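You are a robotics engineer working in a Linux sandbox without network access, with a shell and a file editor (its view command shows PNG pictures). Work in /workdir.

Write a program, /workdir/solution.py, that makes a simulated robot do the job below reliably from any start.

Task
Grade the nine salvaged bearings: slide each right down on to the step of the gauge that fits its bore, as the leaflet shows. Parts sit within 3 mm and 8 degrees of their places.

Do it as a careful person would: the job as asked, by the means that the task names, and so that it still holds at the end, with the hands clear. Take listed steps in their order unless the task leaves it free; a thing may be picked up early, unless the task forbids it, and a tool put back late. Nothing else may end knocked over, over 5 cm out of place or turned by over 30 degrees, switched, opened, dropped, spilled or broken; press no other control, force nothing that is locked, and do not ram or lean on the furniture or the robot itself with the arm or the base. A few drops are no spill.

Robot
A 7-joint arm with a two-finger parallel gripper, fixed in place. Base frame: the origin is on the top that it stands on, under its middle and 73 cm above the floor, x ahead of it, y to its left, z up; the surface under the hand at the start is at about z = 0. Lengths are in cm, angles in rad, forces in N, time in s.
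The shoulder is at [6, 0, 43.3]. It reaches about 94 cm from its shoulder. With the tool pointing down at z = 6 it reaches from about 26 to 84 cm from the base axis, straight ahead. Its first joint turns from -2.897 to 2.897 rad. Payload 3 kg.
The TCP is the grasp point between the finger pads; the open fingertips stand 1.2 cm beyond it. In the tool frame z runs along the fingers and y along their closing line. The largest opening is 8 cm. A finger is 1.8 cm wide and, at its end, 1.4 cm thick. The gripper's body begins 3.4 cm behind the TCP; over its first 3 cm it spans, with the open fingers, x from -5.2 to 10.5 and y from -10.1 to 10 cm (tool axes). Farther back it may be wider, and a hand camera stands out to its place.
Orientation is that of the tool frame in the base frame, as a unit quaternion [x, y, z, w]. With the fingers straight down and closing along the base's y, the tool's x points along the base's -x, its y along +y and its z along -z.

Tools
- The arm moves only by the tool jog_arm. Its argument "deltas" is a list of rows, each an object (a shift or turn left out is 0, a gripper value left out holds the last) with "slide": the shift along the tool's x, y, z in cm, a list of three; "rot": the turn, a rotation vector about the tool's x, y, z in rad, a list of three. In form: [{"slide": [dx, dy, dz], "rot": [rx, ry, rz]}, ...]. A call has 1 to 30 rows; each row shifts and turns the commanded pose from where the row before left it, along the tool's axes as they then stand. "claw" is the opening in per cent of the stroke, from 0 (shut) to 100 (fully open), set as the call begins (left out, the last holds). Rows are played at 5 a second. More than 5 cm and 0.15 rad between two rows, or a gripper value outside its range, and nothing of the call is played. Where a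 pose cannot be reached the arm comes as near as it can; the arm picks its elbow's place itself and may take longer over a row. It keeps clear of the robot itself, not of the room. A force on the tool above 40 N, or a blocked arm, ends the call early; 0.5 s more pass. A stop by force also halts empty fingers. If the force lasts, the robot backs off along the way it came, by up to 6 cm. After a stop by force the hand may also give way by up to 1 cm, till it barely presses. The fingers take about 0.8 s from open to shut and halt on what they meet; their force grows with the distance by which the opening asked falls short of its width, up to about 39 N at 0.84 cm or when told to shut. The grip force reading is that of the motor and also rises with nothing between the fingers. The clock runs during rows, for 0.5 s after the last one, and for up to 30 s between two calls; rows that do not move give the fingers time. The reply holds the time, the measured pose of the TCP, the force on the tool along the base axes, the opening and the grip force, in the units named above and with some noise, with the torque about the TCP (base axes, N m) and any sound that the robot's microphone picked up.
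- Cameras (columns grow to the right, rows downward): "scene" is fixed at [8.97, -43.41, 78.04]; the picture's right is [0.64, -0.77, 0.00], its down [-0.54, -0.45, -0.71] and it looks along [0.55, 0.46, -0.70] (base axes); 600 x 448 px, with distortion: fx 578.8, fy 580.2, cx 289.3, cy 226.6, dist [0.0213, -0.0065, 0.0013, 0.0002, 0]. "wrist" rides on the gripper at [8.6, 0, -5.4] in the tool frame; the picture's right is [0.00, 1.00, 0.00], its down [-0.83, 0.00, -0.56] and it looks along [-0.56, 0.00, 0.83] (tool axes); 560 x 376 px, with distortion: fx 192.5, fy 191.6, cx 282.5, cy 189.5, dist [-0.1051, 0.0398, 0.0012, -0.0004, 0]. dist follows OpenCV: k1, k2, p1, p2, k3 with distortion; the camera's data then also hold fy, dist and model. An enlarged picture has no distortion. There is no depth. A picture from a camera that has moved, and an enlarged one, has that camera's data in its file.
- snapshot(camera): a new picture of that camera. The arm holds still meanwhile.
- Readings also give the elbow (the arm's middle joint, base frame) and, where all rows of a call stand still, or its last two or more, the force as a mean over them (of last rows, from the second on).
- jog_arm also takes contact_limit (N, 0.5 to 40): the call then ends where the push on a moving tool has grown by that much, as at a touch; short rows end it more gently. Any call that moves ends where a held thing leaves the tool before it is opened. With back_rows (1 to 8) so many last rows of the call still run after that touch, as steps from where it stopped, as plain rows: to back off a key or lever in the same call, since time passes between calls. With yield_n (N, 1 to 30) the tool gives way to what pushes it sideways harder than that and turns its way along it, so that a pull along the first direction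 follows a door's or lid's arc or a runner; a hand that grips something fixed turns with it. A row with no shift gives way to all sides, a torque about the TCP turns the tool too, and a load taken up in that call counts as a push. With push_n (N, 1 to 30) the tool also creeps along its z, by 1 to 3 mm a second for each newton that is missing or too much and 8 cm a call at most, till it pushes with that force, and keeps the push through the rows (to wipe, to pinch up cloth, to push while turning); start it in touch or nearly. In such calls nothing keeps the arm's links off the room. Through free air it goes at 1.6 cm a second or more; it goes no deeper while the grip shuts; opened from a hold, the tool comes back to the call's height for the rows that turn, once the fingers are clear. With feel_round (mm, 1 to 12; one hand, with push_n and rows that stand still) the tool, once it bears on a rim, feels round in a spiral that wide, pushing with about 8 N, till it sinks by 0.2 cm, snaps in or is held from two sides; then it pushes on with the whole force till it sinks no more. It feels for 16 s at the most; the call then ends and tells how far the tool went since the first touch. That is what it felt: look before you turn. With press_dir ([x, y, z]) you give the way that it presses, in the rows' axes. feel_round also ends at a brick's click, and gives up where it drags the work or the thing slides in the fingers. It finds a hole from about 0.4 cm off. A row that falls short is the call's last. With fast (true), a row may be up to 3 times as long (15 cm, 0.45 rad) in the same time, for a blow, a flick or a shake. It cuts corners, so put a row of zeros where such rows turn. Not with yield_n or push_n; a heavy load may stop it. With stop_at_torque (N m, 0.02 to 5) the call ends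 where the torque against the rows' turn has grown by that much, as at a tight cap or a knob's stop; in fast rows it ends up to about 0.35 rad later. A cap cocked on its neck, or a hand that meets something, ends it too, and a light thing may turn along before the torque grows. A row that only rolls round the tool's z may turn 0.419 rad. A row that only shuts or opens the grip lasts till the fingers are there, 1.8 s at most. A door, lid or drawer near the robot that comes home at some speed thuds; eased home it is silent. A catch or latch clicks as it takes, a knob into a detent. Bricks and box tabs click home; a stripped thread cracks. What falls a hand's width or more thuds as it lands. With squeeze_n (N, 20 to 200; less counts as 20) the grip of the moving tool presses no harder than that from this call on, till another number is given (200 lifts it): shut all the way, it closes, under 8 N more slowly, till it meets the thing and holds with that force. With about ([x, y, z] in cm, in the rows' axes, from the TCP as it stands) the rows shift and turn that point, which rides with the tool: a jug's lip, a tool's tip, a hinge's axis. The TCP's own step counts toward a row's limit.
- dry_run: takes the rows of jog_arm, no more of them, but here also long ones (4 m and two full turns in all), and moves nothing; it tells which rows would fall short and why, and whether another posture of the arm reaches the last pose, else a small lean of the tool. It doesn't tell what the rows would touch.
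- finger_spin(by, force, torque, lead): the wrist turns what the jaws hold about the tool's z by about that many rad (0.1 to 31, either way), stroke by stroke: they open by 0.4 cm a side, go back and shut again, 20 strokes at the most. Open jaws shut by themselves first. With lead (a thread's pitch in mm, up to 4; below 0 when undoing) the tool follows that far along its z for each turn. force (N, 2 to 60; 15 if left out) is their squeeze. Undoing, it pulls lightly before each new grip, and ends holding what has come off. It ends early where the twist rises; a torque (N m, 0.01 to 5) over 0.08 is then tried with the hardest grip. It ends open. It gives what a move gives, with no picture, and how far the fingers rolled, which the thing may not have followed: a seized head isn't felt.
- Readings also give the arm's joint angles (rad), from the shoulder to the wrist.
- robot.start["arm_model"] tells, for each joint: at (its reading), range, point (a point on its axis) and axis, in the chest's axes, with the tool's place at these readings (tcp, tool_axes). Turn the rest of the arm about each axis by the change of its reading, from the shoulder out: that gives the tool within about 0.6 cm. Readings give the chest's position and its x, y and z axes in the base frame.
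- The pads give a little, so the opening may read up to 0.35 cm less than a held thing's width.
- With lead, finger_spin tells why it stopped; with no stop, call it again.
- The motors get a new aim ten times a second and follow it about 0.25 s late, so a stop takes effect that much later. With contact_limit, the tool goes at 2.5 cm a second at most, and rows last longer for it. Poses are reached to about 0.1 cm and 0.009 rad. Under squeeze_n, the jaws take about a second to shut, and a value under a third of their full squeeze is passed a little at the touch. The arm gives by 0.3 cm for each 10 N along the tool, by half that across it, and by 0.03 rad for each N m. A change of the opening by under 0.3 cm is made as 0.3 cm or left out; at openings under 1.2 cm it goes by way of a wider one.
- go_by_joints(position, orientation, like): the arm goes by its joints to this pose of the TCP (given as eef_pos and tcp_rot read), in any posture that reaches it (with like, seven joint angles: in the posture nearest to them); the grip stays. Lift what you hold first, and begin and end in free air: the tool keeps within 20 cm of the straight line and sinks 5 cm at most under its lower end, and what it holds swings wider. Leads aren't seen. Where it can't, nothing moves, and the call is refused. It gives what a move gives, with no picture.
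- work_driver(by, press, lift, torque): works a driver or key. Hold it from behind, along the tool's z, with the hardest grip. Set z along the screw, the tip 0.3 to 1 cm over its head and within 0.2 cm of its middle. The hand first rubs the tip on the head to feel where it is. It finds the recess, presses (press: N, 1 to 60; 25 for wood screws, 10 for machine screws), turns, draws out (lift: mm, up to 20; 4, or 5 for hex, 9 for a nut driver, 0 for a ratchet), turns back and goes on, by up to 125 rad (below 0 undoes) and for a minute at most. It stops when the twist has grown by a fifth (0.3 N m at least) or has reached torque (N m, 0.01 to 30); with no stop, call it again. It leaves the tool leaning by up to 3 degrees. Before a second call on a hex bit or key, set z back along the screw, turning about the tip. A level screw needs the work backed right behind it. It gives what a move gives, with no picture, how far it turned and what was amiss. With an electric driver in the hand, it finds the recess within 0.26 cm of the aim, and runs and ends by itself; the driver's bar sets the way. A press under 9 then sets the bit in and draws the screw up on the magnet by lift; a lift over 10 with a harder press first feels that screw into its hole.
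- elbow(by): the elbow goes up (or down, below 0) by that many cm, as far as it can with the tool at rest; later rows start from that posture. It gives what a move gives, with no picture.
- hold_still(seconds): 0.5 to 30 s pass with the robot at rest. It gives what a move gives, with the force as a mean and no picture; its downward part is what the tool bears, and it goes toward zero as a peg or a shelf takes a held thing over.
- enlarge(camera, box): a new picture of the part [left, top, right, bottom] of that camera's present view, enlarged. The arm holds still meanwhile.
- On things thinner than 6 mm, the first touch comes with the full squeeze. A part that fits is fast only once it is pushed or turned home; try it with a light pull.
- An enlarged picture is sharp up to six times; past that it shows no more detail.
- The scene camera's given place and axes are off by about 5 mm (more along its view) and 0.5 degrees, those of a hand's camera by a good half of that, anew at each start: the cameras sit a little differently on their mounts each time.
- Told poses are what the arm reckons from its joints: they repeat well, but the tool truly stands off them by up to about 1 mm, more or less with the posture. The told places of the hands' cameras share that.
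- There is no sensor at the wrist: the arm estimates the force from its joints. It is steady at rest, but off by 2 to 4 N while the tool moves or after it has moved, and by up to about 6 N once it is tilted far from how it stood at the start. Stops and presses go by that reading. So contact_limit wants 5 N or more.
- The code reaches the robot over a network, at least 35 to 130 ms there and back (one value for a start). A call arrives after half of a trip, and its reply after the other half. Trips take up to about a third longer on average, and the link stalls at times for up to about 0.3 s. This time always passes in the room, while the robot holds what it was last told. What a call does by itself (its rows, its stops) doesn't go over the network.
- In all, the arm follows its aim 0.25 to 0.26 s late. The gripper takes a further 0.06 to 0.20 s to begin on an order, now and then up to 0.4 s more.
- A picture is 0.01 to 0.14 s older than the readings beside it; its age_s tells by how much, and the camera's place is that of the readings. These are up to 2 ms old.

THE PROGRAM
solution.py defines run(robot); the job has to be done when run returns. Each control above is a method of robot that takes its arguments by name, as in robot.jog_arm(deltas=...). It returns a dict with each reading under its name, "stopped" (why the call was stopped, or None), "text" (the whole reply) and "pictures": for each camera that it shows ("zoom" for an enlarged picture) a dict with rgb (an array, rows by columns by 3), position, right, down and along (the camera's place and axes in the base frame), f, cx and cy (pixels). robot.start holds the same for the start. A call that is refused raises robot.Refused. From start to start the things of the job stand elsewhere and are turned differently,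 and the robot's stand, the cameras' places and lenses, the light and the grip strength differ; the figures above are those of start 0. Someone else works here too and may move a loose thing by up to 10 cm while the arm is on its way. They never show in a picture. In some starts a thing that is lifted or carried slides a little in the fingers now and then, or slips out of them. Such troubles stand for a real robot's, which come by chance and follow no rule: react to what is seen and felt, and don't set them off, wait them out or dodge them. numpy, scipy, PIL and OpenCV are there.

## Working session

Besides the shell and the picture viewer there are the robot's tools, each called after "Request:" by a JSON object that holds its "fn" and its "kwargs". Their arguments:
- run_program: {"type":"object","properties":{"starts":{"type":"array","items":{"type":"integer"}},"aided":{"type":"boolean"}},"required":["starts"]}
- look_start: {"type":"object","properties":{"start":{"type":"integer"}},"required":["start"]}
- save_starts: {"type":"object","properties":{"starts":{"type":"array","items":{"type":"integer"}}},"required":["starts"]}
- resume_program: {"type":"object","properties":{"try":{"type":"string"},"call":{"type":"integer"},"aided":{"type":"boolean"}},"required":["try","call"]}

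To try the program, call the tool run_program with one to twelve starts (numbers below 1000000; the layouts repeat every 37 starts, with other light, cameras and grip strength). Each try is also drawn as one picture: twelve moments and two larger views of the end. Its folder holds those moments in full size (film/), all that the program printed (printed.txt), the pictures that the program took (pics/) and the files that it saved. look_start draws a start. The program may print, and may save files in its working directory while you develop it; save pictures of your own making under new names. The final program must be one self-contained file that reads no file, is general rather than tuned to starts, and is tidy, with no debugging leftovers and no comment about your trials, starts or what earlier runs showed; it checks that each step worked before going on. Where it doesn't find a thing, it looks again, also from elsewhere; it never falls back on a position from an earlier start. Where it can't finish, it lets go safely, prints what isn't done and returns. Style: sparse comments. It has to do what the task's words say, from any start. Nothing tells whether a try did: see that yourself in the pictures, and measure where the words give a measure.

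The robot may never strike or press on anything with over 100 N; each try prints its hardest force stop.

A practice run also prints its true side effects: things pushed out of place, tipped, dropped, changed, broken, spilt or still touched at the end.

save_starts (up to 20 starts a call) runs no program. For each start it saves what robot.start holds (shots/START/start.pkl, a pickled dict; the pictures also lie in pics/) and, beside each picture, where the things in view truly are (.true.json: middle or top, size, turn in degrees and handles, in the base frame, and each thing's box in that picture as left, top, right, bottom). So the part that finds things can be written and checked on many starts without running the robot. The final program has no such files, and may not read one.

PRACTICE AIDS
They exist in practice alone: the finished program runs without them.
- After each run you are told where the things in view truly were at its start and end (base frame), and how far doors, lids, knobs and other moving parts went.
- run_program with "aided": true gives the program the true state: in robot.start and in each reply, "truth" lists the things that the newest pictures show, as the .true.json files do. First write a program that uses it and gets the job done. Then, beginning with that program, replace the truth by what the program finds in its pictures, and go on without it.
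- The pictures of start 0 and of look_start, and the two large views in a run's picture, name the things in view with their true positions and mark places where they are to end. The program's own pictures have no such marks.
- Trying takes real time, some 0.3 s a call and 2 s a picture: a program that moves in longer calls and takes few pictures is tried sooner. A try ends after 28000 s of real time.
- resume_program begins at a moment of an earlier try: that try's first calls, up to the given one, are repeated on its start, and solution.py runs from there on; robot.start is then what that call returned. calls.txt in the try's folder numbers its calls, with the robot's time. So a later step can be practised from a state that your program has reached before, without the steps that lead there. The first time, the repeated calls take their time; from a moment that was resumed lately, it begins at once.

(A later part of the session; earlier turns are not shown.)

```bash
cd /workdir/dev; cat p5_job.py; cat debug.py; cat brief.sh; cat rl.py; cat t_view.py
```

```text
class Job:
    def __init__(self, robot):
        self.robot, self.arm, self.world = robot, Arm(robot), World()
        self.planner = Planner(self.arm, self.world)
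        self.lens = Picture(robot.start['pictures']['wrist'])
        self.mount = np.zeros(6)
        self.offset = self.camera_offset(self.lens.data)
        self.held = None
        self.way_out = []

    def camera_offset(self, data):
        return data['position'] - self.arm.pose.position - self.arm.pose.axes @ CAMERA.position

    def picture(self, data):
        self.offset += 0.25 * (self.camera_offset(data) - self.offset)
        return Picture(data, self.mount, self.offset)

    def snapshot(self):
        return self.picture(self.robot.snapshot(camera='wrist')['pictures']['wrist'])

    def zoom(self, target, radius):
        ray = (target - self.arm.pose.position - self.arm.pose.axes @ CAMERA.position) @ self.arm.pose.axes @ CAMERA.axes
        point = self.lens.position + self.lens.axes @ (ray - self.mount[:3])
        size = self.lens.size
        half = size * np.clip(radius * self.lens.scale(point) / size[1], 1 / 12, 1 / 2)
        middle = np.clip(self.lens.project(point), half, size - half)
        box = [int(round(v)) for v in np.r_[middle - half, middle + half]]
        return self.picture(self.robot.enlarge(camera='wrist', box=box)['pictures']['zoom'])

    def points(self):
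        return hand_points(self.arm.width, self.held)

    def move(self, poses, step=4.0, **options):
        """Move the tool; True if it arrived. Raises Retry if the bearing has left the fingers."""
        arrived = self.arm.move(poses, step, **options)
        if self.held is not None and (not arrived or self.arm.width < 2 * self.held.kind.outer - 0.3):
            self.arm.grip(0)
            if self.arm.width < 0.5:
                self.world.last_seen[self.held.kind] = self.arm.pose.position * [1, 1, 0]
                self.held = None
                raise Retry('it slipped out of the fingers')
        return arrived

    def go(self, plans, opening=None):
        """Travel to the first pose of the best plan that the arm can carry out."""
        points = self.points() if opening is None else np.r_[self.points(), hand_points(opening)]
        options = {} if opening is None else {'claw': float(12.5 * opening)}
        for plan in islice(plans, 25):
            for straight in True, False:
                route = self.planner.route(plan.joints, points, straight)
                if route and self.arm.can_follow(route + plan.poses):
                    if not self.move(route, **options) and not self.move(route[-1:], 1.0, contact_limit=TOUCH):
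                        raise Retry('the arm did not get there')
                    self.arm.raise_elbow(plan.joints)
                    return plan
        raise Retry('no clear way for the arm')

    def look_at(self, target, direction, distance):
        self.go(self.planner.views(target, unit(direction), distance, self.points()))

    def rise(self, height):
        self.move([shifted(self.arm.aim, max(height - self.arm.aim.position[2], 0) * UP)])

    def find_gauge(self):
        """Place the gauge, the leaflet and the board, and calibrate the camera on the posts."""
        guesses = [find_plate(Picture(data)) for data in self.robot.start['pictures'].values()]
        places = [gauge * [1, 1, 0] for gauge, score in sorted(guesses, key=lambda guess: -guess[1]) if score > 0.35]
        places += [55 * spokes(8)[i] for i in (0, 1, -1, 2, -2)]
        if self.world.gauge is not None:
            places.insert(0, self.world.gauge * [1, 1, 0])
        for place in places:
            try:
                self.look_at(place, UP, 42)
                overview = self.snapshot()
                gauge, score = find_plate(overview)
                if score > 0.45:
                    self.world.gauge = self.oriented(gauge)
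                    return self.measure_table(overview)
            except Retry:
                continue
        raise Retry('the gauge was not found')

    def oriented(self, gauge):
        """The plate's pose or its half turn, whichever has the posts in their order."""
        turned = gauge + [0, 0, np.pi]
        picture = self.zoom(placed(gauge, [0, 0, 7]), 11)
        scores = [sum(locate_post(picture, post, placed(pose, POST_PLACES[post]), 1.0, 0.3)[1] for post in (0, 2))
                  for pose in (gauge, turned)]
        return gauge if scores[0] > scores[1] else turned

    def measure_table(self, overview):
        world = self.world
        pictures = [overview]
        for side in world.gauge, world.gauge + [0, 0, np.pi]:
            self.look_at(placed(side, [0, 22, 12]), turn(side[2] * UP) @ [0, -0.7, 1], 38)
            pictures.append(self.snapshot())
            leaflet, score = find_leaflet(pictures, side)
            if score > 0.4:
                world.leaflet = leaflet
                break
        else:
            raise Retry('the leaflet was not found')
        self.calibrate_camera()
        for picture in pictures:
            picture.remount(self.mount)
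        world.leaflet = find_leaflet(pictures, side)[0]
        world.board = find_board(pictures, world.gauge)[0]

    def calibrate_camera(self):
        sightings = []
        for side, distance in CALIBRATION_VIEWS:
            feet = self.world.feet()
            try:
                self.look_at(feet[1] + 7.5 * UP, turn((self.world.gauge[2] + side) * UP) @ [0.45, 0, 1], distance)
            except Retry:
                continue
            for post in 0, 2:
                picture = self.zoom(feet[post] + 7.5 * UP, 3.6)
                foot, score = locate_post(picture, post, feet[post], 1.2, 0.6)
                if score > 0.5:
                    sightings.append((picture, post, foot))
            while len(sightings) >= 6:
                mount, gauge, misfit = calibrate(sightings, self.world.gauge)
                if misfit.max() < 0.07:
                    self.mount, self.world.gauge = mount, gauge
                    return
                del sightings[misfit.argmax()]
        raise Retry('the posts could not be measured')

    def note_rings(self, picture):
        """Update the loose bearings from a picture, and return those that it shows."""
        world, seen = self.world, {}
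        for ring in find_rings(picture, [kind for kind in KINDS if kind not in world.seated], world.doubt):
            if ring.kind not in seen and not any(look_alike(picture, ring, other)
                                                 for other in [*seen.values(), *map(world.seat, world.seated)]):
                seen[ring.kind] = world.loose[ring.kind] = world.settled(ring)
                world.last_seen[ring.kind] = ring.top * [1, 1, 0]
        return seen

    def scan(self, spot, direction=UP):
        try:
            self.look_at(spot + 2 * UP, direction, 27)
        except Retry:
            return
        self.note_rings(self.zoom(spot + 2 * UP, 12))

    def survey(self):
        for spot in placed(self.world.board, [[-24, 8, 0], [-24, -8, 0], [23, -8, 0], [23, 8, 0]]):
            self.scan(spot)

    def find(self, kind):
        """Look for the bearing where it was last seen, then ever farther off, from above and from the side."""
        world = self.world
        last = world.last_seen.get(kind, world.gauge * [1, 1, 0])
        spots = placed(world.board, grid(span(48, 16), span(32, 16), [0]))
        spots = [spot for spot in spots if np.linalg.norm(spot) < 98 and world.to_tall(spot + 8 * UP) > -3]
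        spots = [last] + sorted(spots, key=lambda spot: np.linalg.norm(spot - last))
        slants = [UP + 0.8 * out for out in spokes(3)]
        views = [(spot, UP) for spot in spots[:7]] + [(spot, slant) for slant in slants for spot in spots[:1]]
        views += [(spot, UP) for spot in spots[7:]] + [(spot, slant) for slant in slants[:2] for spot in spots[1:16]]
        for view in views:
            if kind in world.loose:
                return
            self.scan(*view)
        if kind not in world.loose:
            raise Lost('it was not found')

    def approach(self, kind):
        """Bring the open fingers to a standoff from the bearing, and return the poses that lead to the grasp."""
        for _ in range(4):
            expected = self.world.loose[kind]
            plan = self.go(self.planner.grasps(expected), opening_for(kind))
            ring = self.note_rings(self.zoom(expected.top, kind.outer + 3.5)).get(kind)
            if ring is None:
                raise Retry('it is not where it was seen')
            poses = adjusted_grasp(plan, expected, ring)
            close = np.linalg.norm(ring.top - expected.top) < 1.0 and angle(ring.normal, expected.normal) < 0.15
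            if close and self.planner.grasp_cost(ring, plan.option, poses) < np.inf:
                return poses
        raise Retry('its place is unclear')

    def pick(self, kind):
        try:
            standoff, knee, goal = self.approach(kind)
        finally:
            ring = self.world.loose.pop(kind)
        self.way_out = [standoff]
        if not self.move([standoff, knee], 1.0, contact_limit=TOUCH):
            raise Retry('the hand touched something on its way in')
        self.way_out = [knee, standoff]
        self.move([goal], 0.3, contact_limit=TOUCH)
        if np.linalg.norm(self.arm.pose.position - goal.position) > 0.25:
            raise Retry('the fingers touched something')
        self.arm.grip(0)
        held = ring_in_tool(ring, self.arm.pose)
        skew = abs(held.normal[1])
        if not -0.35 < self.arm.width - 2 * kind.outer < 0.15 + skew * kind.width:
            self.arm.grip(opening_for(kind))
            raise Retry('the fingers did not close on it')
        self.held = held
        self.withdraw()
        if skew > 0.07:
            raise Retry('it has to be laid flat first')

    def withdraw(self):
        poses, self.way_out = self.way_out, []
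        for pose in poses:
            self.move([pose], 1.5)

    def measure_held(self):
        """Measure how the bearing sits in the fingers."""
        kind = self.held.kind
        guess = ring_in_base(self.held, self.arm.pose)
        picture = self.zoom(guess.top, kind.outer + 1.0)

        def doubt(ring):
            inside = ring_in_tool(ring, picture.tool())
            middle = middle_of(inside)
            return max(abs(middle[1]), np.linalg.norm(middle) - 2.2, abs(inside.normal[1]))

        rings = find_rings(picture, [kind], doubt)
        if not rings:
            raise Retry('it cannot be seen in the fingers')
        self.held = ring_in_tool(rings[0], picture.tool())

    def measure_post(self, kind):
        """The seat's place as the camera sees it from here."""
        foot = self.world.feet()[kind.post]
        first = max(kind.step - 1, 1)
        picture = self.zoom(foot + STEP_TOPS[kind.post, first:].mean() * UP, STEP_RADII[kind.post, first] + 1.3)
        found, score = locate_post(picture, kind.post, foot, 0.6, 0.05, first)
        if score < 0.45:
            raise Moved('its post is not where it was seen')
        return self.world.seat(kind).top + (found - foot) * [1, 1, 0]

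    def slide_on(self, kind):
        step_top, tip = STEP_TOPS[kind.post, [kind.step, 3]]
        for nudge in NUDGES:
            self.measure_held()
            plan = self.go(self.planner.seatings(self.held))
            seat = self.measure_post(kind) + turn(plan.option[0] * UP) @ nudge
            standoff, hover, goal = placing_poses(self.held, seat, tip, plan.option)
            self.move([shifted(hover, 1.3 * UP), hover], 1.5)
            before = self.held
            self.measure_held()
            if np.linalg.norm(self.held.top - before.top) > 0.4 or angle(self.held.normal, before.normal) > 0.1:
                self.move([shifted(hover, 2 * UP)], 1.5)
                continue
            standoff, hover, goal = placing_poses(self.held, seat, tip, plan.option)
            self.way_out = [shifted(hover, 1.3 * UP)]
            entry = shifted(goal, (step_top + 0.5 + kind.width - seat[2] - plan.option[1]) * UP)
            if self.move([hover, hover, entry], 0.5, contact_limit=TOUCH):
                if self.move([shifted(goal, -0.05 * UP)], 0.2, contact_limit=TOUCH):
                    return self.let_go()
                self.measure_held()
                ring = ring_in_base(self.held, self.arm.pose)
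                if ring.top[2] - kind.width < step_top - 0.7:
                    return self.let_go()
            self.withdraw()
        raise Retry('it does not go on to its step')

    def let_go(self):
        self.arm.grip(opening_for(self.held.kind))
        self.held = None
        self.withdraw()

    def check_seated(self, kind):
        seat = self.world.seat(kind)
        self.world.last_seen[kind] = seat.top * [1, 1, 0]
        for side in None, -1.2, 0.6, 2.6:
            if side is not None:
                self.look_at(seat.top, turn((self.world.gauge[2] + side) * UP) @ [0.35, 0, 1], 19)
            picture = self.zoom(seat.top, kind.outer + 1.5)
            for ring in [fit_ring(picture, seat, (5, 3, 2))] + find_rings(picture, [kind], self.world.doubt):
                if ring.score > 0.5 and self.world.is_seated(ring):
                    return self.world.seated.append(kind)
        raise Retry('it is not down on its step')

    def put_down(self):
        """Lay the held bearing on a free spot of the board: flat, or else rim first."""
        world, kind = self.world, self.held.kind
        spots = placed(world.board, grid(span(24, 4), span(10, 5), [BOARD[2]]))
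        free = np.minimum(world.to_parts(spots + UP, kind.outer), world.to_tall(spots + 8 * UP) - 8)
        order = np.argsort(np.linalg.norm(spots - self.arm.pose.position, axis=1) + np.abs(np.linalg.norm(spots, axis=1) - 50)
                           - 15 * np.minimum(free, 3))
        for normal, spot in product((self.held.normal, grasped(kind, np.pi / 4).normal), spots[order[free[order] > 1]][:5]):
            with suppress(Retry):
                plan = self.go(self.planner.placings(stand_in(self.held, normal), spot + kind.width * UP, 5))
                self.way_out = plan.poses[1:2]
                self.move(plan.poses[1:], 0.5, contact_limit=TOUCH)
                world.last_seen[kind] = spot * [1, 1, 0]
                self.let_go()
            if self.held is None:
                return

    def recover(self):
        """Get clear, and empty the hand."""
        with suppress(Retry):
            self.withdraw()
            if self.held is not None:
                self.put_down()
            if self.held is not None:
                self.way_out = [self.arm.aim]
                self.move([shifted(self.arm.aim, -self.arm.aim.position * UP)], 0.5, contact_limit=TOUCH)
                self.world.last_seen[self.held.kind] = self.arm.pose.position * [1, 1, 0]
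                self.let_go()

    def grade(self, kind):
        for _ in range(6):
            try:
                self.find(kind)
                if self.world.is_seated(self.world.loose[kind]):
                    del self.world.loose[kind]
                else:
                    self.pick(kind)
                    self.slide_on(kind)
                return self.check_seated(kind)
            except Retry as reason:
                print(f'{kind.name} bearing: {reason}')
                self.recover()
                if isinstance(reason, Lost):
                    return
                if isinstance(reason, Moved):
                    self.find_gauge()

    def run(self):
        self.rise(38)
        self.find_gauge()
        self.survey()
        seated = self.world.seated
        for step in 1, 2, 3:
            for kind in 2 * [kind for kind in KINDS if kind.step == step]:
                if sum(other.post == kind.post for other in seated) == step - 1:
                    self.grade(kind)


def run(robot):
    job = Job(robot)
    try:
        job.run()
    except (Retry, robot.Refused) as reason:
        print(f'Stopped: {reason}')
        job.recover()
    job.rise(22)
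    missing = [kind.name for kind in KINDS if kind not in job.world.seated]
    print('Not seated: ' + ', '.join(missing) if missing else 'All nine bearings are seated.')


import pickle, time, traceback
np.set_printoptions(precision=2, suppress=True, linewidth=200)
LOG = []
LIMIT = 3000
T0 = time.time()
TRUTH = {}
NPIC = [0]
def _wrap(owner, name, show):
    f = getattr(owner, name) if not isinstance(owner, dict) else owner[name]
    def g(*a, **k):
        t = time.process_time()
        r = f(*a, **k)
        try:
            m = show(r, *a, **k)
            if m is not None: print('  [%4.0f %.1f] %s:' % (time.time() - T0, time.process_time() - t, name), m, flush=True)
        except Exception: traceback.print_exc()
        return r
    if isinstance(owner, dict): owner[name] = g
    else: setattr(owner, name, g)
def _err(ring):
    t = TRUTH.get(ring.kind.name + ' bearing')
    c = ring.top - ring.kind.width / 2 * ring.normal
    s = '%s %.2f c %s tilt %.1f' % (ring.kind.name, ring.score, c, np.degrees(angle(ring.normal, UP)))
    return s if t is None else s + ' ERR %s/%s' % (c - t['centre'], t['tilt'])
def _perr(p, name):
    t = TRUTH.get(name)
    if p is None: return None
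    return np.r_[p[:2], np.degrees(p[2])] if t is None else ('ERR', np.r_[p[:2] - t['centre'][:2], (np.degrees(p[2]) - t['yaw'] + 180) % 360 - 180])
class Spy:
    def __init__(s, robot):
        s.r = robot; s.start = robot.start; s.Refused = robot.Refused
        for t in robot.start.get('truth') or []: TRUTH[t['name']] = t
    def __getattr__(s, n):
        def f(**k):
            if time.time() - T0 > LIMIT: raise KeyError('watchdog')
            r = getattr(s.r, n)(**k)
            for t in r.get('truth') or []: TRUTH[t['name']] = t
            if r.get('pictures'): NPIC[0] += 1; next(iter(r['pictures'].values()))['n'] = NPIC[0]
            if r.get('stopped'): print('    STOP', n, r['stopped'][:90], r.get('eef_pos'), r.get('force'), r.get('width'))
            if 'would fall short' in r: print('    DRY', r['would fall short'])
            extra = [k for k in r if k not in s.start and k not in ('truth', 'would fall short', 'mean force') and not k.startswith('joints') and r[k] != '']
            if extra: print('    EXTRA', {k: r[k] for k in extra})
            return r
        return f
G = globals()
_n = lambda p: '#%s' % p.data.get('n')
_wrap(G, 'find_plate', lambda r, p: (_n(p), _perr(r[0], 'bearing gauge'), round(float(r[1]), 2)))
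_wrap(G, 'find_leaflet', lambda r, *a: (_perr(r[0], 'leaflet'), round(float(r[1]), 2)))
_wrap(G, 'find_board', lambda r, *a: (_perr(r[0], 'bearing board'), round(float(r[1]), 2)))
def _lp(r, p, post, foot, *a):
    LOG.append(('post', p.data.get('n'), p.position, p.axes, post, foot, a, r)); return '%s post %d shift %s score %.2f' % (_n(p), post, r[0] - foot, r[1])
_wrap(G, 'locate_post', _lp)
_wrap(G, 'calibrate', lambda r, *a: (r[0][:3], 1000 * r[0][3:], _perr(r[1], 'bearing gauge'), 10 * r[2]))
def _fr(r, p, kinds, pl):
    best = {}
    for x in r: best.setdefault(x.kind, x)
    LOG.append(('rings', p.data.get('n'), p.position, p.axes, [k.name for k in kinds], pl.__name__, [(x.kind.name, x.top, x.normal, x.score) for x in r], dict(TRUTH)))
    return _n(p) + ' ' + pl.__name__ + ''.join('\n        ' + _err(x) for x in best.values())
_wrap(G, 'find_rings', _fr)
_wrap(Job, 'go', lambda r, j, *a: 'cost %.1f opt %s at %s q %s plan-q %s' % (r.cost, np.degrees(r.option), j.arm.pose.position, j.arm.joints, j.arm.joints - r.joints))
_wrap(Job, 'measure_held', lambda r, j: 'top %s pitch %.1f roll %.1f w %.2f' % (j.held.top, np.degrees(np.arctan2(j.held.normal[0], -j.held.normal[2])), np.degrees(j.held.normal[1]), j.arm.width))
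_wrap(Job, 'grade', lambda r, j, k: '======== %s %s %s' % (k.name, k in j.world.seated, TRUTH.get(k.name + ' bearing', {}).get('centre')))
_run = run
def run(robot):
    try: _run(Spy(robot))
    except Exception: traceback.print_exc(file=__import__('sys').stdout)
    for _ in range(28): print(' ' * 100)
    pickle.dump(LOG, open('log.pkl', 'wb'))
#!/bin/bash
for d in /workdir/runs/$1*; do echo "#### $d"; grep -v EXTRA $d/printed.txt | grep -E "STOP|DRY|calibrate|bearing:|=====|Stopped|seated|Error|find_plate|find_leaflet|find_board|NOTE" | sed 's/jog_arm stopped in //; s/: the force on the tool changed by as much as was asked; the commanded po[s]*//; s/array//g' | cut -c1-170; done
import pickle,glob,sys,time
from util import load
from mont import mont
exec(''.join(open('/workdir/dev/'+f).read() for f in ('p1_base.py','p2_vision.py','p3_world.py','p4_plan.py')))
np.set_printoptions(precision=3,suppress=True,linewidth=200)
class Run:
    def __init__(s,name):
        s.dir=glob.glob(f'/workdir/runs/{name}*')[0]
        s.files=sorted(glob.glob(s.dir+'/pics/*.png'),key=lambda f:int(f.split('/')[-1].split('_')[0]))[2:]
        try: s.log=pickle.load(open(s.dir+'/log.pkl','rb'))
        except Exception: s.log=[]
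    def entry(s,n): return [e for e in s.log if e[1]==n]
    def pic(s,n):
        p=Picture(load(s.files[n-1])); e=s.entry(n)
        if e: p.position,p.axes=e[0][2],e[0][3]
        return p
def draw(p,pts,k=1,col=(0,255,0),im=None):
    if im is None: im=cv2.resize(np.ascontiguousarray(p.data['rgb'][:,:,::-1]),None,fx=k,fy=k,interpolation=cv2.INTER_CUBIC)
    for u in p.project(pts): cv2.circle(im,tuple(np.round(((u+.5)*k-.5)*16).astype(int)),12,col,-1,cv2.LINE_AA,4)
    return im
from rl import *
R=Run(sys.argv[1]); ims=[]
for n in map(int,sys.argv[2:]):
    p=R.pic(n); e=R.entry(n)[0]
    im=cv2.resize(np.ascontiguousarray(p.data['rgb'][:,:,::-1]),None,fx=1,fy=1)
    if e[0]=='rings' and e[6]:
        name,top,normal,sc=e[6][0]; k=[k for k in KINDS if k.name==name][0]
        im=draw(p,face_edges(k,top,normal,24)[0],im=im)
    cv2.putText(im,str(n),(5,20),0,0.6,(255,255,0),2); ims.append(im)
while len(ims)%3: ims.append(ims[0]*0)
cv2.imwrite('/tmp/v.png',np.vstack([np.hstack(ims[i:i+3]) for i in range(0,len(ims),3)]))
```

```bash
cd /workdir; cat runs/015_start1/printed.txt | grep -v "^ *$" | grep -n "small black" | cut -c1-200 | head -40;  cat runs/015_start12/printed.txt | grep -v "^ *$" | grep -n "small black" | cut -c1-200 | head -40
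```

```text
39:        small black 0.96 c [76.76  6.17  1.66] tilt 0.2 ERR [ 0.06 -0.13 -0.04]/0
43:        small black 0.91 c [76.78  6.25  1.71] tilt 0.4 ERR [ 0.08 -0.05  0.01]/0
119:        small black 0.51 c [38.63  2.36  1.68] tilt 6.5 ERR [-38.07  -3.94  -0.02]/0
148:small black bearing: it is not where it was seen
168:        small black 0.70 c [65.37  6.6  10.03] tilt 3.0 ERR [-11.33   0.3    8.33]/0
178:        small black 0.53 c [63.32 11.45  2.46] tilt 3.8 ERR [-13.38   5.15   0.76]/0
179:small black bearing: no clear way for the arm
182:        small black 0.80 c [66.27  7.65  9.76] tilt 1.1 ERR [-10.43   1.35   8.06]/0
185:        small black 0.69 c [65.41  6.6  10.1 ] tilt 2.8 ERR [-11.29   0.3    8.4 ]/0
188:        small black 0.53 c [52.77 31.87  1.43] tilt 80.1 ERR [-23.93  25.57  -0.27]/0
189:small black bearing: no clear way for the arm
194:        small black 0.54 c [52.65 31.39  0.75] tilt 38.7 ERR [-24.05  25.09  -0.95]/0
195:small black bearing: no clear way for the arm
200:        small black 0.51 c [62.34 29.5   1.75] tilt 49.0 ERR [-14.36  23.2    0.05]/0
201:small black bearing: no clear way for the arm
204:        small black 0.64 c [72.92 29.32  1.96] tilt 59.1 ERR [-3.78 23.02  0.26]/0
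205:small black bearing: no clear way for the arm
206:  [1147 93.1] grade: ======== small black False [76.7, 6.3, 1.7]
262:        small black 0.75 c [76.35 31.86  1.45] tilt 14.1 ERR [-0.35 25.56 -0.25]/0
263:small black bearing: no clear way for the arm
266:        small black 0.73 c [75.58 31.    1.67] tilt 9.9 ERR [-1.12 24.7  -0.03]/0
267:small black bearing: no clear way for the arm
270:        small black 0.74 c [75.74 31.26  1.57] tilt 6.7 ERR [-0.96 24.96 -0.13]/0
271:small black bearing: no clear way for the arm
274:        small black 0.75 c [75.7  31.14  1.67] tilt 8.2 ERR [-1.   24.84 -0.03]/0
275:small black bearing: no clear way for the arm
278:        small black 0.75 c [75.74 31.19  1.68] tilt 7.8 ERR [-0.96 24.89 -0.02]/0
279:small black bearing: no clear way for the arm
282:        small black 0.73 c [75.74 31.24  1.56] tilt 7.2 ERR [-0.96 24.94 -0.14]/0
283:small black bearing: no clear way for the arm
284:  [1339 48.3] grade: ======== small black False [76.7, 6.3, 1.7]
285:Not seated: small black
39:        small black 0.93 c [69.78 -1.08  1.65] tilt 1.5 ERR [-0.02 -0.08 -0.05]/0
45:        small black 0.89 c [69.72 -1.05  1.64] tilt 0.9 ERR [-0.08 -0.05 -0.06]/0
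113:        small black 0.51 c [38.55 21.6   2.57] tilt 38.3 ERR [-31.25  22.6    0.87]/0
167:small black bearing: no clear way for the arm
176:        small black 0.59 c [37.37 30.13  2.68] tilt 90.2 ERR [-32.43  31.13   0.98]/0
177:small black bearing: no clear way for the arm
187:        small black 0.58 c [37.72 29.23  2.77] tilt 40.3 ERR [-32.08  30.23   1.07]/0
188:small black bearing: no clear way for the arm
198:        small black 0.59 c [37.83 29.13  3.07] tilt 40.1 ERR [-31.97  30.13   1.37]/0
199:small black bearing: no clear way for the arm
209:        small black 0.59 c [37.77 29.18  2.98] tilt 40.4 ERR [-32.03  30.18   1.28]/0
210:small black bearing: no clear way for the arm
220:        small black 0.62 c [37.48 29.37  2.6 ] tilt 40.5 ERR [-32.32  30.37   0.9 ]/0
221:small black bearing: no clear way for the arm
222:  [1250 126.5] grade: ======== small black False [69.8, -1.0, 1.7]
273:        small black 0.53 c [36.78 29.9   1.52] tilt 39.6 ERR [-33.02  30.9   -0.18]/0
274:small black bearing: no clear way for the arm
281:        small black 0.53 c [36.87 29.84  1.62] tilt 39.7 ERR [-32.93  30.84  -0.08]/0
282:small black bearing: no clear way for the arm
289:        small black 0.61 c [37.61 29.24  2.73] tilt 40.6 ERR [-32.19  30.24   1.03]/0
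290:small black bearing: no clear way for the arm
299:        small black 0.59 c [37.61 29.31  2.73] tilt 39.9 ERR [-32.19  30.31   1.03]/0
300:small black bearing: no clear way for the arm
309:        small black 0.58 c [37.86 29.08  3.09] tilt 40.7 ERR [-31.94  30.08   1.39]/0
310:small black bearing: no clear way for the arm
319:        small black 0.62 c [37.74 29.2   2.88] tilt 40.4 ERR [-32.06  30.2    1.18]/0
320:small black bearing: no clear way for the arm
321:  [2099 225.9] grade: ======== small black False [69.8, -1.0, 1.7]
322:Not seated: small black
```

```bash
cd /workdir; cat runs/015_start1/printed.txt | grep -v "^ *$" | sed -n '110,192p' | cut -c1-170; echo; cat runs/015_start12/printed.txt | grep -v "^ *$" | sed -n '108,116p;160,200p;222,272p' | cut -c1-170
```

```text
        medium blue 0.92 c [58.03  6.96 10.7 ] tilt 0.1 ERR [ 0.03 -0.04  0.  ]/0
  [ 781 0.5] measure_held: top [-0.27 -0.    0.37] pitch 30.1 roll 0.2 w 3.89
  [ 795 0.5] find_rings: #38 doubt
        medium blue 0.83 c [57.97  6.94  6.39] tilt 0.4 ERR [-0.03 -0.06 -0.01]/0
  [ 795 8.8] grade: ======== medium blue True [58.0, 7.0, 6.4]
  [ 829 16.1] go: cost 3.1 opt [-105.   20.    0.] at [29.81 20.55 10.32] q [ 0.5   0.37  0.23  2.68 -0.93  0.56 -2.85] plan-q [-0.4   0.01  0.36 -0.02 -0.19  0.1   0.14]
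  [ 832 1.3] find_rings: #39 doubt
        medium black 0.91 c [29.68 19.89  1.56] tilt 40.8 ERR [ 0.08 -0.01 -0.04]/41
        small red 0.60 c [39.86 -3.3   0.06] tilt 4.8 ERR [ 1.06 -4.6  -1.54]/0
        small black 0.51 c [38.63  2.36  1.68] tilt 6.5 ERR [-38.07  -3.94  -0.02]/0
  [ 849 0.7] find_rings: #40 doubt
        medium black 0.92 c [29.73 19.9   9.39] tilt 41.3 ERR [ 0.03 -0.   -0.01]/41
  [ 849 0.7] measure_held: top [-0.3   0.    0.39] pitch 20.6 roll -0.2 w 3.38
  [ 866 2.0] go: cost 0.7 opt [15.  0.] at [72.43  8.62 12.81] q [ 0.38  1.04 -0.34  1.25  0.26  1.26 -0.25] plan-q [ 0.23  0.03 -0.33 -0.    0.3   0.02 -0.15]
  [ 867 0.1] locate_post: #41 post 2 shift [0.02 0.01 0.03] score 0.85
  [ 872 0.5] find_rings: #42 doubt
        medium black 0.90 c [66.6   6.92 10.39] tilt 0.1 ERR [ 0.    0.02 -0.01]/0
  [ 872 0.5] measure_held: top [-0.3   0.    0.39] pitch 20.5 roll -0.1 w 3.38
  [ 886 0.8] find_rings: #43 doubt
        medium black 0.86 c [66.57  6.93  6.28] tilt 0.2 ERR [ 0.07 -0.07 -0.02]/0
  [ 886 21.6] grade: ======== medium black True [66.5, 7.0, 6.3]
  [ 893 1.1] go: cost 1.8 opt [-90.  20.   0.] at [ 36.14 -10.78  10.02] q [-0.36  0.56 -0.26  2.45  0.94  1.12  0.08] plan-q [ 0.39  0.02 -0.36 -0.03  0.17  0.14 -0.11]
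  [ 894 0.5] find_rings: #44 doubt
        small blue 0.89 c [ 36.06 -10.36   1.24] tilt 32.5 ERR [-0.04 -0.06 -0.06]/33
  [ 908 0.4] find_rings: #45 doubt
        small blue 0.79 c [ 36.   -10.31   9.07] tilt 32.1 ERR [ 0.   -0.01 -0.03]/32
  [ 908 0.4] measure_held: top [-0.28  0.    0.52] pitch 20.4 roll -0.2 w 3.07
  [ 915 0.2] go: cost 0.3 opt [0. 0.] at [55.67  6.93 12.86] q [ 0.22  0.57 -0.09  2.09  0.12  0.84  0.04] plan-q [ 0.1   0.   -0.1  -0.    0.07  0.   -0.05]
  [ 916 0.1] locate_post: #46 post 0 shift [ 0.01 -0.01  0.02] score 0.87
  [ 920 0.6] find_rings: #47 doubt
        small blue 0.88 c [49.58  7.01 10.51] tilt 0.2 ERR [0.08 0.01 0.01]/0
  [ 920 0.6] measure_held: top [-0.27  0.    0.51] pitch 20.4 roll -0.2 w 3.07
  [ 934 0.6] find_rings: #48 doubt
        small blue 0.85 c [49.51  6.99  8.02] tilt 0.1 ERR [ 0.01 -0.01  0.02]/0
  [ 934 3.5] grade: ======== small blue True [49.5, 7.0, 8.0]
  [ 940 2.1] go: cost 1.5 opt [60. 25.  0.] at [38.64  2.57 10.75] q [ 0.44  0.38 -0.22  2.64 -0.65  0.57 -0.19] plan-q [ 0.13  0.   -0.12  0.01  0.08 -0.04 -0.06]
  [ 942 0.3] find_rings: #49 doubt
        small red 0.97 c [38.85  1.27  1.6 ] tilt 0.1 ERR [ 0.05 -0.03 -0.  ]/0
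small black bearing: it is not where it was seen
  [ 945 0.3] go: cost 0.6 opt [ 0. 35.  3.] at [44.39  2.36 19.56] q [ 0.23  0.3  -0.18  2.33  0.09  1.13 -0.02] plan-q [ 0.18  0.01 -0.18 -0.    0.06  0.01 -0.04]
  [ 947 0.5] find_rings: #50 doubt
        small red 0.88 c [38.79  1.22  1.6 ] tilt 0.8 ERR [-0.01 -0.08  0.  ]/0
  [ 948 0.2] go: cost 0.5 opt [15. 35.  3.] at [47.64  6.35 19.6 ] q [ 0.29  0.38 -0.12  2.2  -0.01  1.18 -0.09] plan-q [ 0.11  0.   -0.12 -0.    0.04  0.   -0.04]
  [ 951 0.9] find_rings: #51 doubt
        small red 0.85 c [38.84  1.2   1.61] tilt 1.0 ERR [ 0.04 -0.1   0.01]/0
  [ 953 0.2] go: cost 1.0 opt [15. 35.  3.] at [31.64  6.4  19.55] q [ 0.33  0.04 -0.08  2.73 -0.    0.97 -0.01] plan-q [ 0.08 -0.   -0.08  0.    0.01 -0.   -0.  ]
  [ 955 0.2] find_rings: #52 doubt
  [ 957 0.3] go: cost 0.6 opt [-15.  35.   3.] at [ 47.61 -12.62  19.5 ] q [ 0.06  0.44 -0.35  2.15  0.13  1.2  -0.13] plan-q [ 0.34  0.03 -0.35 -0.    0.15  0.01 -0.12]
  [ 959 0.3] find_rings: #53 doubt
        small red 0.87 c [38.78  1.25  1.53] tilt 0.9 ERR [-0.02 -0.05 -0.07]/0
  [ 962 0.3] go: cost 0.7 opt [-30.  35.   3.] at [ 31.   -13.91  19.48] q [-0.01  0.1  -0.49  2.66  0.07  0.99 -0.04] plan-q [ 0.5   0.01 -0.49  0.    0.06 -0.01 -0.05]
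  [ 964 0.3] find_rings: #54 doubt
        small red 0.81 c [38.87  1.33  1.35] tilt 1.3 ERR [ 0.07  0.03 -0.25]/0
  [ 966 0.2] go: cost 0.7 opt [15. 35.  3.] at [47.61 22.49 19.57] q [ 0.48  0.48 -0.02  2.02  0.12  1.24  0.11] plan-q [ 0.04 -0.   -0.04  0.    0.01 -0.   -0.01]
  [ 970 1.8] find_rings: #55 doubt
        small red 0.74 c [38.81  1.19  1.57] tilt 0.3 ERR [ 0.01 -0.11 -0.03]/0
  [ 974 0.3] go: cost 0.5 opt [ 0. 35.  3.] at [63.78  4.86 19.54] q [ 0.19  0.78 -0.16  1.5   0.14  1.49 -0.01] plan-q [ 0.13  0.01 -0.16 -0.    0.1   0.01 -0.07]
  [ 977 1.4] find_rings: #56 doubt
        small black 0.70 c [65.37  6.6  10.03] tilt 3.0 ERR [-11.33   0.3    8.33]/0
  [ 979 0.2] go: cost 0.5 opt [ 0. 50. 20.] at [55.81  2.41 13.79] q [ 0.17  0.85 -0.15  1.6   0.12  1.57 -0.04] plan-q [ 0.13  0.01 -0.16 -0.    0.1   0.01 -0.07]
  [ 983 0.9] find_rings: #57 doubt
        small red 0.75 c [38.73  1.23  1.43] tilt 1.7 ERR [-0.07 -0.07 -0.17]/0
  [ 989 1.5] go: cost 1.6 opt [120.  65.   3.] at [31.76 14.35 14.33] q [ 0.79  0.44  0.19  2.62 -1.11  1.25 -0.05] plan-q [-0.29  0.01  0.27 -0.01 -0.07  0.1   0.04]
  [ 992 1.3] find_rings: #58 doubt
        small red 0.79 c [38.91  1.25  1.59] tilt 1.2 ERR [ 0.11 -0.05 -0.01]/0
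  [1002 1.3] go: cost 2.0 opt [-105.   65.    3.] at [ 35.02 -10.86  14.31] q [-0.44  0.5  -0.34  2.53  1.08  1.34  0.05] plan-q [ 0.45  0.04 -0.42 -0.02  0.13  0.17 -0.0
  [1005 1.8] find_rings: #59 doubt
        small red 0.74 c [38.76  1.13  1.8 ] tilt 4.2 ERR [-0.04 -0.17  0.2 ]/0
        small black 0.53 c [63.32 11.45  2.46] tilt 3.8 ERR [-13.38   5.15   0.76]/0
small black bearing: no clear way for the arm
  [1055 0.3] go: cost 0.8 opt [15. 35.  3.] at [68.85 12.9  19.53] q [ 0.22  1.01 -0.02  1.07 -0.01  1.67 -0.05] plan-q [ 0.01 -0.   -0.01  0.01  0.01 -0.01 -0.  ]
  [1057 1.3] find_rings: #60 doubt
        small black 0.80 c [66.27  7.65  9.76] tilt 1.1 ERR [-10.43   1.35   8.06]/0
  [1060 0.2] go: cost 0.5 opt [ 0. 35.  3.] at [63.76  4.84 19.52] q [ 0.12  0.78 -0.06  1.5   0.08  1.48  0.03] plan-q [ 0.05  0.   -0.06  0.    0.04  0.   -0.03]
  [1063 2.2] find_rings: #61 doubt
        small black 0.69 c [65.41  6.6  10.1 ] tilt 2.8 ERR [-11.29   0.3    8.4 ]/0
  [1066 0.3] go: cost 0.5 opt [15. 35.  3.] at [63.67 22.38 19.57] q [0.32 0.91 0.04 1.26 0.02 1.58 0.09] plan-q [-0.02 -0.    0.04  0.   -0.03 -0.    0.02]
  [1070 2.5] find_rings: #62 doubt
        small black 0.53 c [52.77 31.87  1.43] tilt 80.1 ERR [-23.93  25.57  -0.27]/0
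small black bearing: no clear way for the arm
  [1083 0.6] go: cost 7.2 opt [-45.  35.   3.] at [56.9  27.34 19.56] q [0.29 0.58 0.06 1.89 0.6  1.04 0.72] plan-q [ 0.02 -0.   -0.02 -0.    0.01  0.01 -0.01]
  [1086 1.7] find_rings: #63 doubt
  [1090 0.6] go: cost 0.7 opt [15. 35.  3.] at [63.6  22.38 19.59] q [0.31 0.91 0.07 1.26 0.01 1.58 0.1 ] plan-q [-0.04 -0.    0.06  0.01 -0.04 -0.    0.02]

  [ 736 0.5] go: cost 0.5 opt [15. 35.  3.] at [40.07  9.91 19.56] q [ 0.08  0.24  0.19  2.44 -0.04  1.08  0.05] plan-q [-0.2   0.01  0.19 -0.   -0.05  0.    0.04]
  [ 778 10.5] find_rings: #35 doubt
        medium blue 0.95 c [34.35  8.29  1.76] tilt 1.3 ERR [-0.05 -0.11 -0.04]/0
        medium black 0.87 c [23.28  9.56  1.77] tilt 0.4 ERR [-0.02 -0.04 -0.03]/0
        small red 0.73 c [37.56  2.77  1.47] tilt 2.3 ERR [-0.04 -0.13 -0.13]/0
        small black 0.51 c [38.55 21.6   2.57] tilt 38.3 ERR [-31.25  22.6    0.87]/0
  [ 794 2.2] go: cost 0.4 opt [15. 30.  0.] at [34.3   8.32 10.67] q [ 0.09  0.37  0.16  2.65 -0.1   0.66  0.09] plan-q [-0.19  0.    0.16  0.   -0.11  0.    0.09]
  [ 803 3.1] find_rings: #36 doubt
        medium blue 0.91 c [34.42  8.29  1.79] tilt 0.3 ERR [ 0.02 -0.11 -0.01]/0
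  [ 939 0.1] locate_post: #50 post 0 shift [ 0.03 -0.05  0.04] score 0.82
  [ 943 0.5] find_rings: #51 doubt
        small blue 0.93 c [44.51  1.87 10.46] tilt 0.7 ERR [ 0.01 -0.03 -0.04]/0
  [ 943 0.5] measure_held: top [-0.42 -0.06  0.58] pitch 34.9 roll 0.2 w 3.10
  [ 956 0.5] find_rings: #52 doubt
        small blue 0.84 c [44.53  1.9   8.01] tilt 0.3 ERR [ 0.03 -0.1   0.01]/0
  [ 956 2.9] grade: ======== small blue True [44.5, 2.0, 8.0]
small black bearing: no clear way for the arm
  [ 975 0.3] go: cost 3.3 opt [-30.  35.   3.] at [43.44 19.06 19.52] q [0.1  0.3  0.21 2.36 0.46 0.97 0.49] plan-q [-0.17  0.01  0.17  0.   -0.06 -0.02  0.05]
  [ 978 1.4] find_rings: #53 doubt
        small red 0.75 c [37.49  2.8   1.46] tilt 0.5 ERR [-0.11 -0.1  -0.14]/0
  [ 981 0.2] go: cost 0.6 opt [15. 35.  3.] at [42.44 17.43 19.56] q [0.17 0.35 0.23 2.27 0.02 1.14 0.14] plan-q [-0.23  0.01  0.23 -0.   -0.08 -0.    0.06]
  [ 986 1.6] find_rings: #54 doubt
        small red 0.76 c [37.52  2.7   1.38] tilt 1.7 ERR [-0.08 -0.2  -0.22]/0
  [ 989 0.3] go: cost 0.5 opt [15. 35.  3.] at [58.42 17.35 19.52] q [ 0.17  0.7   0.17  1.65 -0.07  1.41  0.1 ] plan-q [-0.14  0.01  0.16 -0.   -0.1   0.    0.07]
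  [ 993 1.9] find_rings: #55 doubt
        small black 0.59 c [37.37 30.13  2.68] tilt 90.2 ERR [-32.43  31.13   0.98]/0
small black bearing: no clear way for the arm
  [1024 8.4] go: cost 9.4 opt [165.  65.   3.] at [24.09 33.2  14.35] q [ 1.09  0.51  0.38  2.51 -1.43  1.33 -0.13] plan-q [-0.49  0.04  0.47 -0.01 -0.13  0.21  0.04]
  [1026 0.3] find_rings: #56 doubt
  [1036 3.0] go: cost 0.8 opt [15. 35.  3.] at [42.34 17.41 19.57] q [ 0.5   0.34 -0.09  2.27  0.12  1.15  0.06] plan-q [ 0.1   0.   -0.09 -0.    0.03  0.01 -0.02]
  [1039 1.6] find_rings: #57 doubt
        small red 0.75 c [37.54  2.8   1.56] tilt 0.4 ERR [-0.06 -0.1  -0.04]/0
  [1046 1.5] go: cost 0.8 opt [105.  35.   3.] at [19.43 37.53 19.6 ] q [ 0.99  0.31  0.34  2.33 -0.42  1.11 -0.18] plan-q [-0.37  0.02  0.36 -0.01 -0.11  0.04  0.09]
  [1048 0.2] find_rings: #58 doubt
  [1056 1.9] go: cost 0.7 opt [15. 35.  3.] at [58.39 17.38 19.65] q [ 0.41  0.69 -0.12  1.65  0.1   1.41 -0.01] plan-q [ 0.11  0.   -0.13  0.    0.08  0.   -0.05]
  [1060 2.4] find_rings: #59 doubt
        small black 0.58 c [37.72 29.23  2.77] tilt 40.3 ERR [-32.08  30.23   1.07]/0
small black bearing: no clear way for the arm
  [1083 8.3] go: cost 9.8 opt [165.  65.   3.] at [24.59 33.1  14.34] q [ 1.23  0.49  0.23  2.51 -1.41  1.26 -0.14] plan-q [-0.33  0.01  0.32 -0.01 -0.09  0.14  0.03]
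  [1084 0.2] find_rings: #60 doubt
  [1093 2.5] go: cost 0.8 opt [15. 35.  3.] at [42.38 17.44 19.56] q [ 0.54  0.34 -0.13  2.27  0.14  1.15  0.05] plan-q [ 0.13  0.   -0.13 -0.    0.05  0.01 -0.03]
  [1095 1.3] find_rings: #61 doubt
        small red 0.74 c [37.54  2.83  1.57] tilt 0.4 ERR [-0.06 -0.07 -0.03]/0
  [1102 1.6] go: cost 0.8 opt [105.  35.   3.] at [19.38 37.55 19.59] q [ 1.03  0.32  0.31  2.33 -0.41  1.11 -0.19] plan-q [-0.34  0.02  0.33 -0.01 -0.11  0.04  0.08]
  [1104 0.2] find_rings: #62 doubt
  [1110 1.9] go: cost 0.7 opt [15. 35.  3.] at [58.43 17.32 19.6 ] q [ 0.43  0.7  -0.14  1.65  0.11  1.42 -0.03] plan-q [ 0.12  0.01 -0.15 -0.    0.09  0.01 -0.06]
  [1115 3.3] find_rings: #63 doubt
        small black 0.59 c [37.83 29.13  3.07] tilt 40.1 ERR [-31.97  30.13   1.37]/0
small black bearing: no clear way for the arm
  [1144 10.0] go: cost 9.9 opt [165.  65.   3.] at [24.74 32.96 14.36] q [ 1.25  0.48  0.21  2.51 -1.4   1.25 -0.14] plan-q [-0.32  0.01  0.3  -0.01 -0.08  0.13  0.03]
  [1250 126.5] grade: ======== small black False [69.8, -1.0, 1.7]
  [1272 8.9] go: cost 4.8 opt [150.  35.   0.] at [37.4   2.72 10.75] q [ 0.67  0.36 -0.42  2.75 -2.46  0.47  0.13] plan-q [ 0.55  0.04 -0.47 -0.03 -0.05 -0.12  0.2 ]
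  [1274 0.6] find_rings: #72 doubt
        small red 0.95 c [37.67  2.92  1.62] tilt 0.2 ERR [0.07 0.02 0.02]/0
small red bearing: no clear way for the arm
  [1327 0.4] go: cost 0.9 opt [ 0. 35.  3.] at [43.53  2.88 19.57] q [ 0.47  0.3  -0.4   2.36  0.16  1.12 -0.06] plan-q [ 0.41  0.03 -0.4  -0.01  0.12  0.01 -0.09]
  [1329 1.4] find_rings: #73 doubt
        small red 0.78 c [37.57  2.84  1.64] tilt 1.2 ERR [-0.03 -0.06  0.04]/0
  [1347 9.0] go: cost 4.8 opt [150.  35.   0.] at [37.5   2.9  10.64] q [ 0.71  0.38 -0.45  2.75 -2.48  0.46  0.17] plan-q [ 0.59  0.05 -0.5  -0.03 -0.08 -0.13  0.23]
  [1349 0.6] find_rings: #74 doubt
        small red 0.95 c [37.7   2.92  1.62] tilt 0.5 ERR [0.1  0.02 0.02]/0
small red bearing: no clear way for the arm
  [1404 0.5] go: cost 0.9 opt [ 0. 35.  3.] at [43.4   2.95 19.59] q [ 0.5   0.3  -0.43  2.37  0.17  1.12 -0.07] plan-q [ 0.44  0.03 -0.43 -0.    0.13  0.01 -0.11]
  [1407 1.6] find_rings: #75 doubt
        small red 0.78 c [37.54  2.87  1.52] tilt 5.4 ERR [-0.06 -0.03 -0.08]/0
  [1428 9.9] go: cost 5.8 opt [150.  50.   0.] at [37.6   2.76 10.74] q [ 0.78  0.39 -0.42  2.81 -2.42  0.7   0.27] plan-q [ 0.49  0.05 -0.41 -0.02 -0.01 -0.12  0.15]
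  [1429 0.5] find_rings: #76 doubt
        small red 0.96 c [37.69  2.92  1.62] tilt 0.3 ERR [0.09 0.02 0.02]/0
small red bearing: no clear way for the arm
  [1490 0.4] go: cost 0.9 opt [ 0. 35.  3.] at [43.38  2.94 19.57] q [ 0.41  0.3  -0.34  2.37  0.14  1.11 -0.06] plan-q [ 0.35  0.02 -0.34 -0.    0.11  0.01 -0.09]
  [1493 1.6] find_rings: #77 doubt
        small red 0.78 c [37.58  2.84  1.61] tilt 3.1 ERR [-0.02 -0.06  0.01]/0
  [1513 9.7] go: cost 4.8 opt [150.  35.   0.] at [37.53  2.77 10.67] q [ 0.69  0.37 -0.41  2.77 -2.46  0.54  0.18] plan-q [ 0.52  0.05 -0.45 -0.03 -0.04 -0.11  0.18]
  [1515 0.5] find_rings: #78 doubt
        small red 0.97 c [37.7   2.91  1.61] tilt 0.4 ERR [0.1  0.01 0.01]/0
small red bearing: no clear way for the arm
  [1569 0.5] go: cost 0.9 opt [ 0. 35.  3.] at [43.5   2.92 19.56] q [ 0.45  0.3  -0.38  2.36  0.15  1.11 -0.06] plan-q [ 0.39  0.02 -0.38 -0.    0.12  0.01 -0.09]
  [1573 2.1] find_rings: #79 doubt
        small red 0.79 c [37.59  2.83  1.74] tilt 4.4 ERR [-0.01 -0.07  0.14]/0
  [1592 9.5] go: cost 4.7 opt [165.  45.   0.] at [37.52  2.91 10.69] q [ 0.83  0.42 -0.43  2.86 -2.62  0.85  0.25] plan-q [ 0.51  0.06 -0.39 -0.02  0.02 -0.1   0.18]
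  [1593 0.6] find_rings: #80 doubt
        small red 0.97 c [37.68  2.91  1.64] tilt 1.8 ERR [0.08 0.01 0.04]/0
  [1606 0.6] find_rings: #81 doubt
        small red 0.96 c [37.68  2.98  9.44] tilt 0.6 ERR [0.08 0.08 0.04]/0
  [1606 0.6] measure_held: top [-0.57 -0.06  0.57] pitch 44.4 roll 0.1 w 2.29
  [1617 1.1] go: cost 0.8 opt [0. 0.] at [63.88  1.93 12.74] q [ 0.27  1.09 -0.37  1.22  0.3   1.68 -0.14] plan-q [ 0.25  0.04 -0.37 -0.01  0.28  0.03 -0.16]
  [1618 0.1] locate_post: #82 post 2 shift [ 0.04 -0.02  0.04] score 0.84
  [1623 0.7] find_rings: #83 doubt
        small red 0.96 c [61.51  1.89  9.96] tilt 1.0 ERR [ 0.01 -0.11  0.06]/1
  [1623 0.7] measure_held: top [-0.65 -0.05  0.71] pitch 45.3 roll -0.3 w 2.29
  [1633 0.8] find_rings: #84 doubt
        small red 0.91 c [61.52  1.93  7.96] tilt 0.4 ERR [ 0.02 -0.07  0.06]/0
  [1633 205.8] grade: ======== small red True [61.5, 2.0, 7.9]
  [1661 15.5] go: cost 9.6 opt [165.  65.   3.] at [24.27 33.27 14.4 ] q [ 1.36  0.48  0.11  2.51 -1.37  1.21 -0.15] plan-q [-0.22 -0.    0.2  -0.   -0.06  0.08  0.02]
  [1663 0.4] find_rings: #85 doubt
  [1676 4.4] go: cost 0.7 opt [15. 35.  3.] at [42.4  17.41 19.58] q [ 0.67  0.35 -0.26  2.27  0.18  1.15  0.01] plan-q [ 0.27  0.01 -0.27 -0.    0.09  0.01 -0.07]
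  [1680 1.6] find_rings: #86 doubt
  [1689 2.3] go: cost 0.8 opt [105.  35.   3.] at [19.45 37.48 19.68] q [ 1.16  0.3   0.17  2.34 -0.36  1.09 -0.22] plan-q [-0.2   0.    0.19 -0.   -0.06  0.02  0.05]
  [1691 0.3] find_rings: #87 doubt
  [1700 2.9] go: cost 0.7 opt [15. 35.  3.] at [58.42 17.43 19.49] q [ 0.53  0.72 -0.27  1.64  0.19  1.43 -0.07] plan-q [ 0.23  0.02 -0.27 -0.01  0.16  0.02 -0.11]
  [1704 3.1] find_rings: #88 doubt
```

```bash
cd /workdir/dev; python t_view.py 015_start1 39 56 59 60 62 85 2>&1 | tail -3; ls -d ../runs/015*; cp /tmp/v.png /tmp/v1.png; python t_view.py 015_start12 35 55 59 72 73 80; cp /tmp/v.png /tmp/v12.png
```

```text
../runs/015_start1
../runs/015_start10
../runs/015_start11
../runs/015_start12
../runs/015_start13
../runs/015_start15
../runs/015_start16
../runs/015_start2
../runs/015_start5
../runs/015_start6
../runs/015_start7
../runs/015_start8
```

```bash
cd /workdir/dev; sed -i "s|s.dir=glob.glob(f'/workdir/runs/{name}\*')\[0\]|s.dir=sorted(glob.glob(f'/workdir/runs/{name}*'))[0]|" rl.py; python t_view.py 015_start1 39 56 59 60 62 85 2>&1 | tail -3;  cp /tmp/v.png /tmp/v1.png
```

```text
(no output)
```

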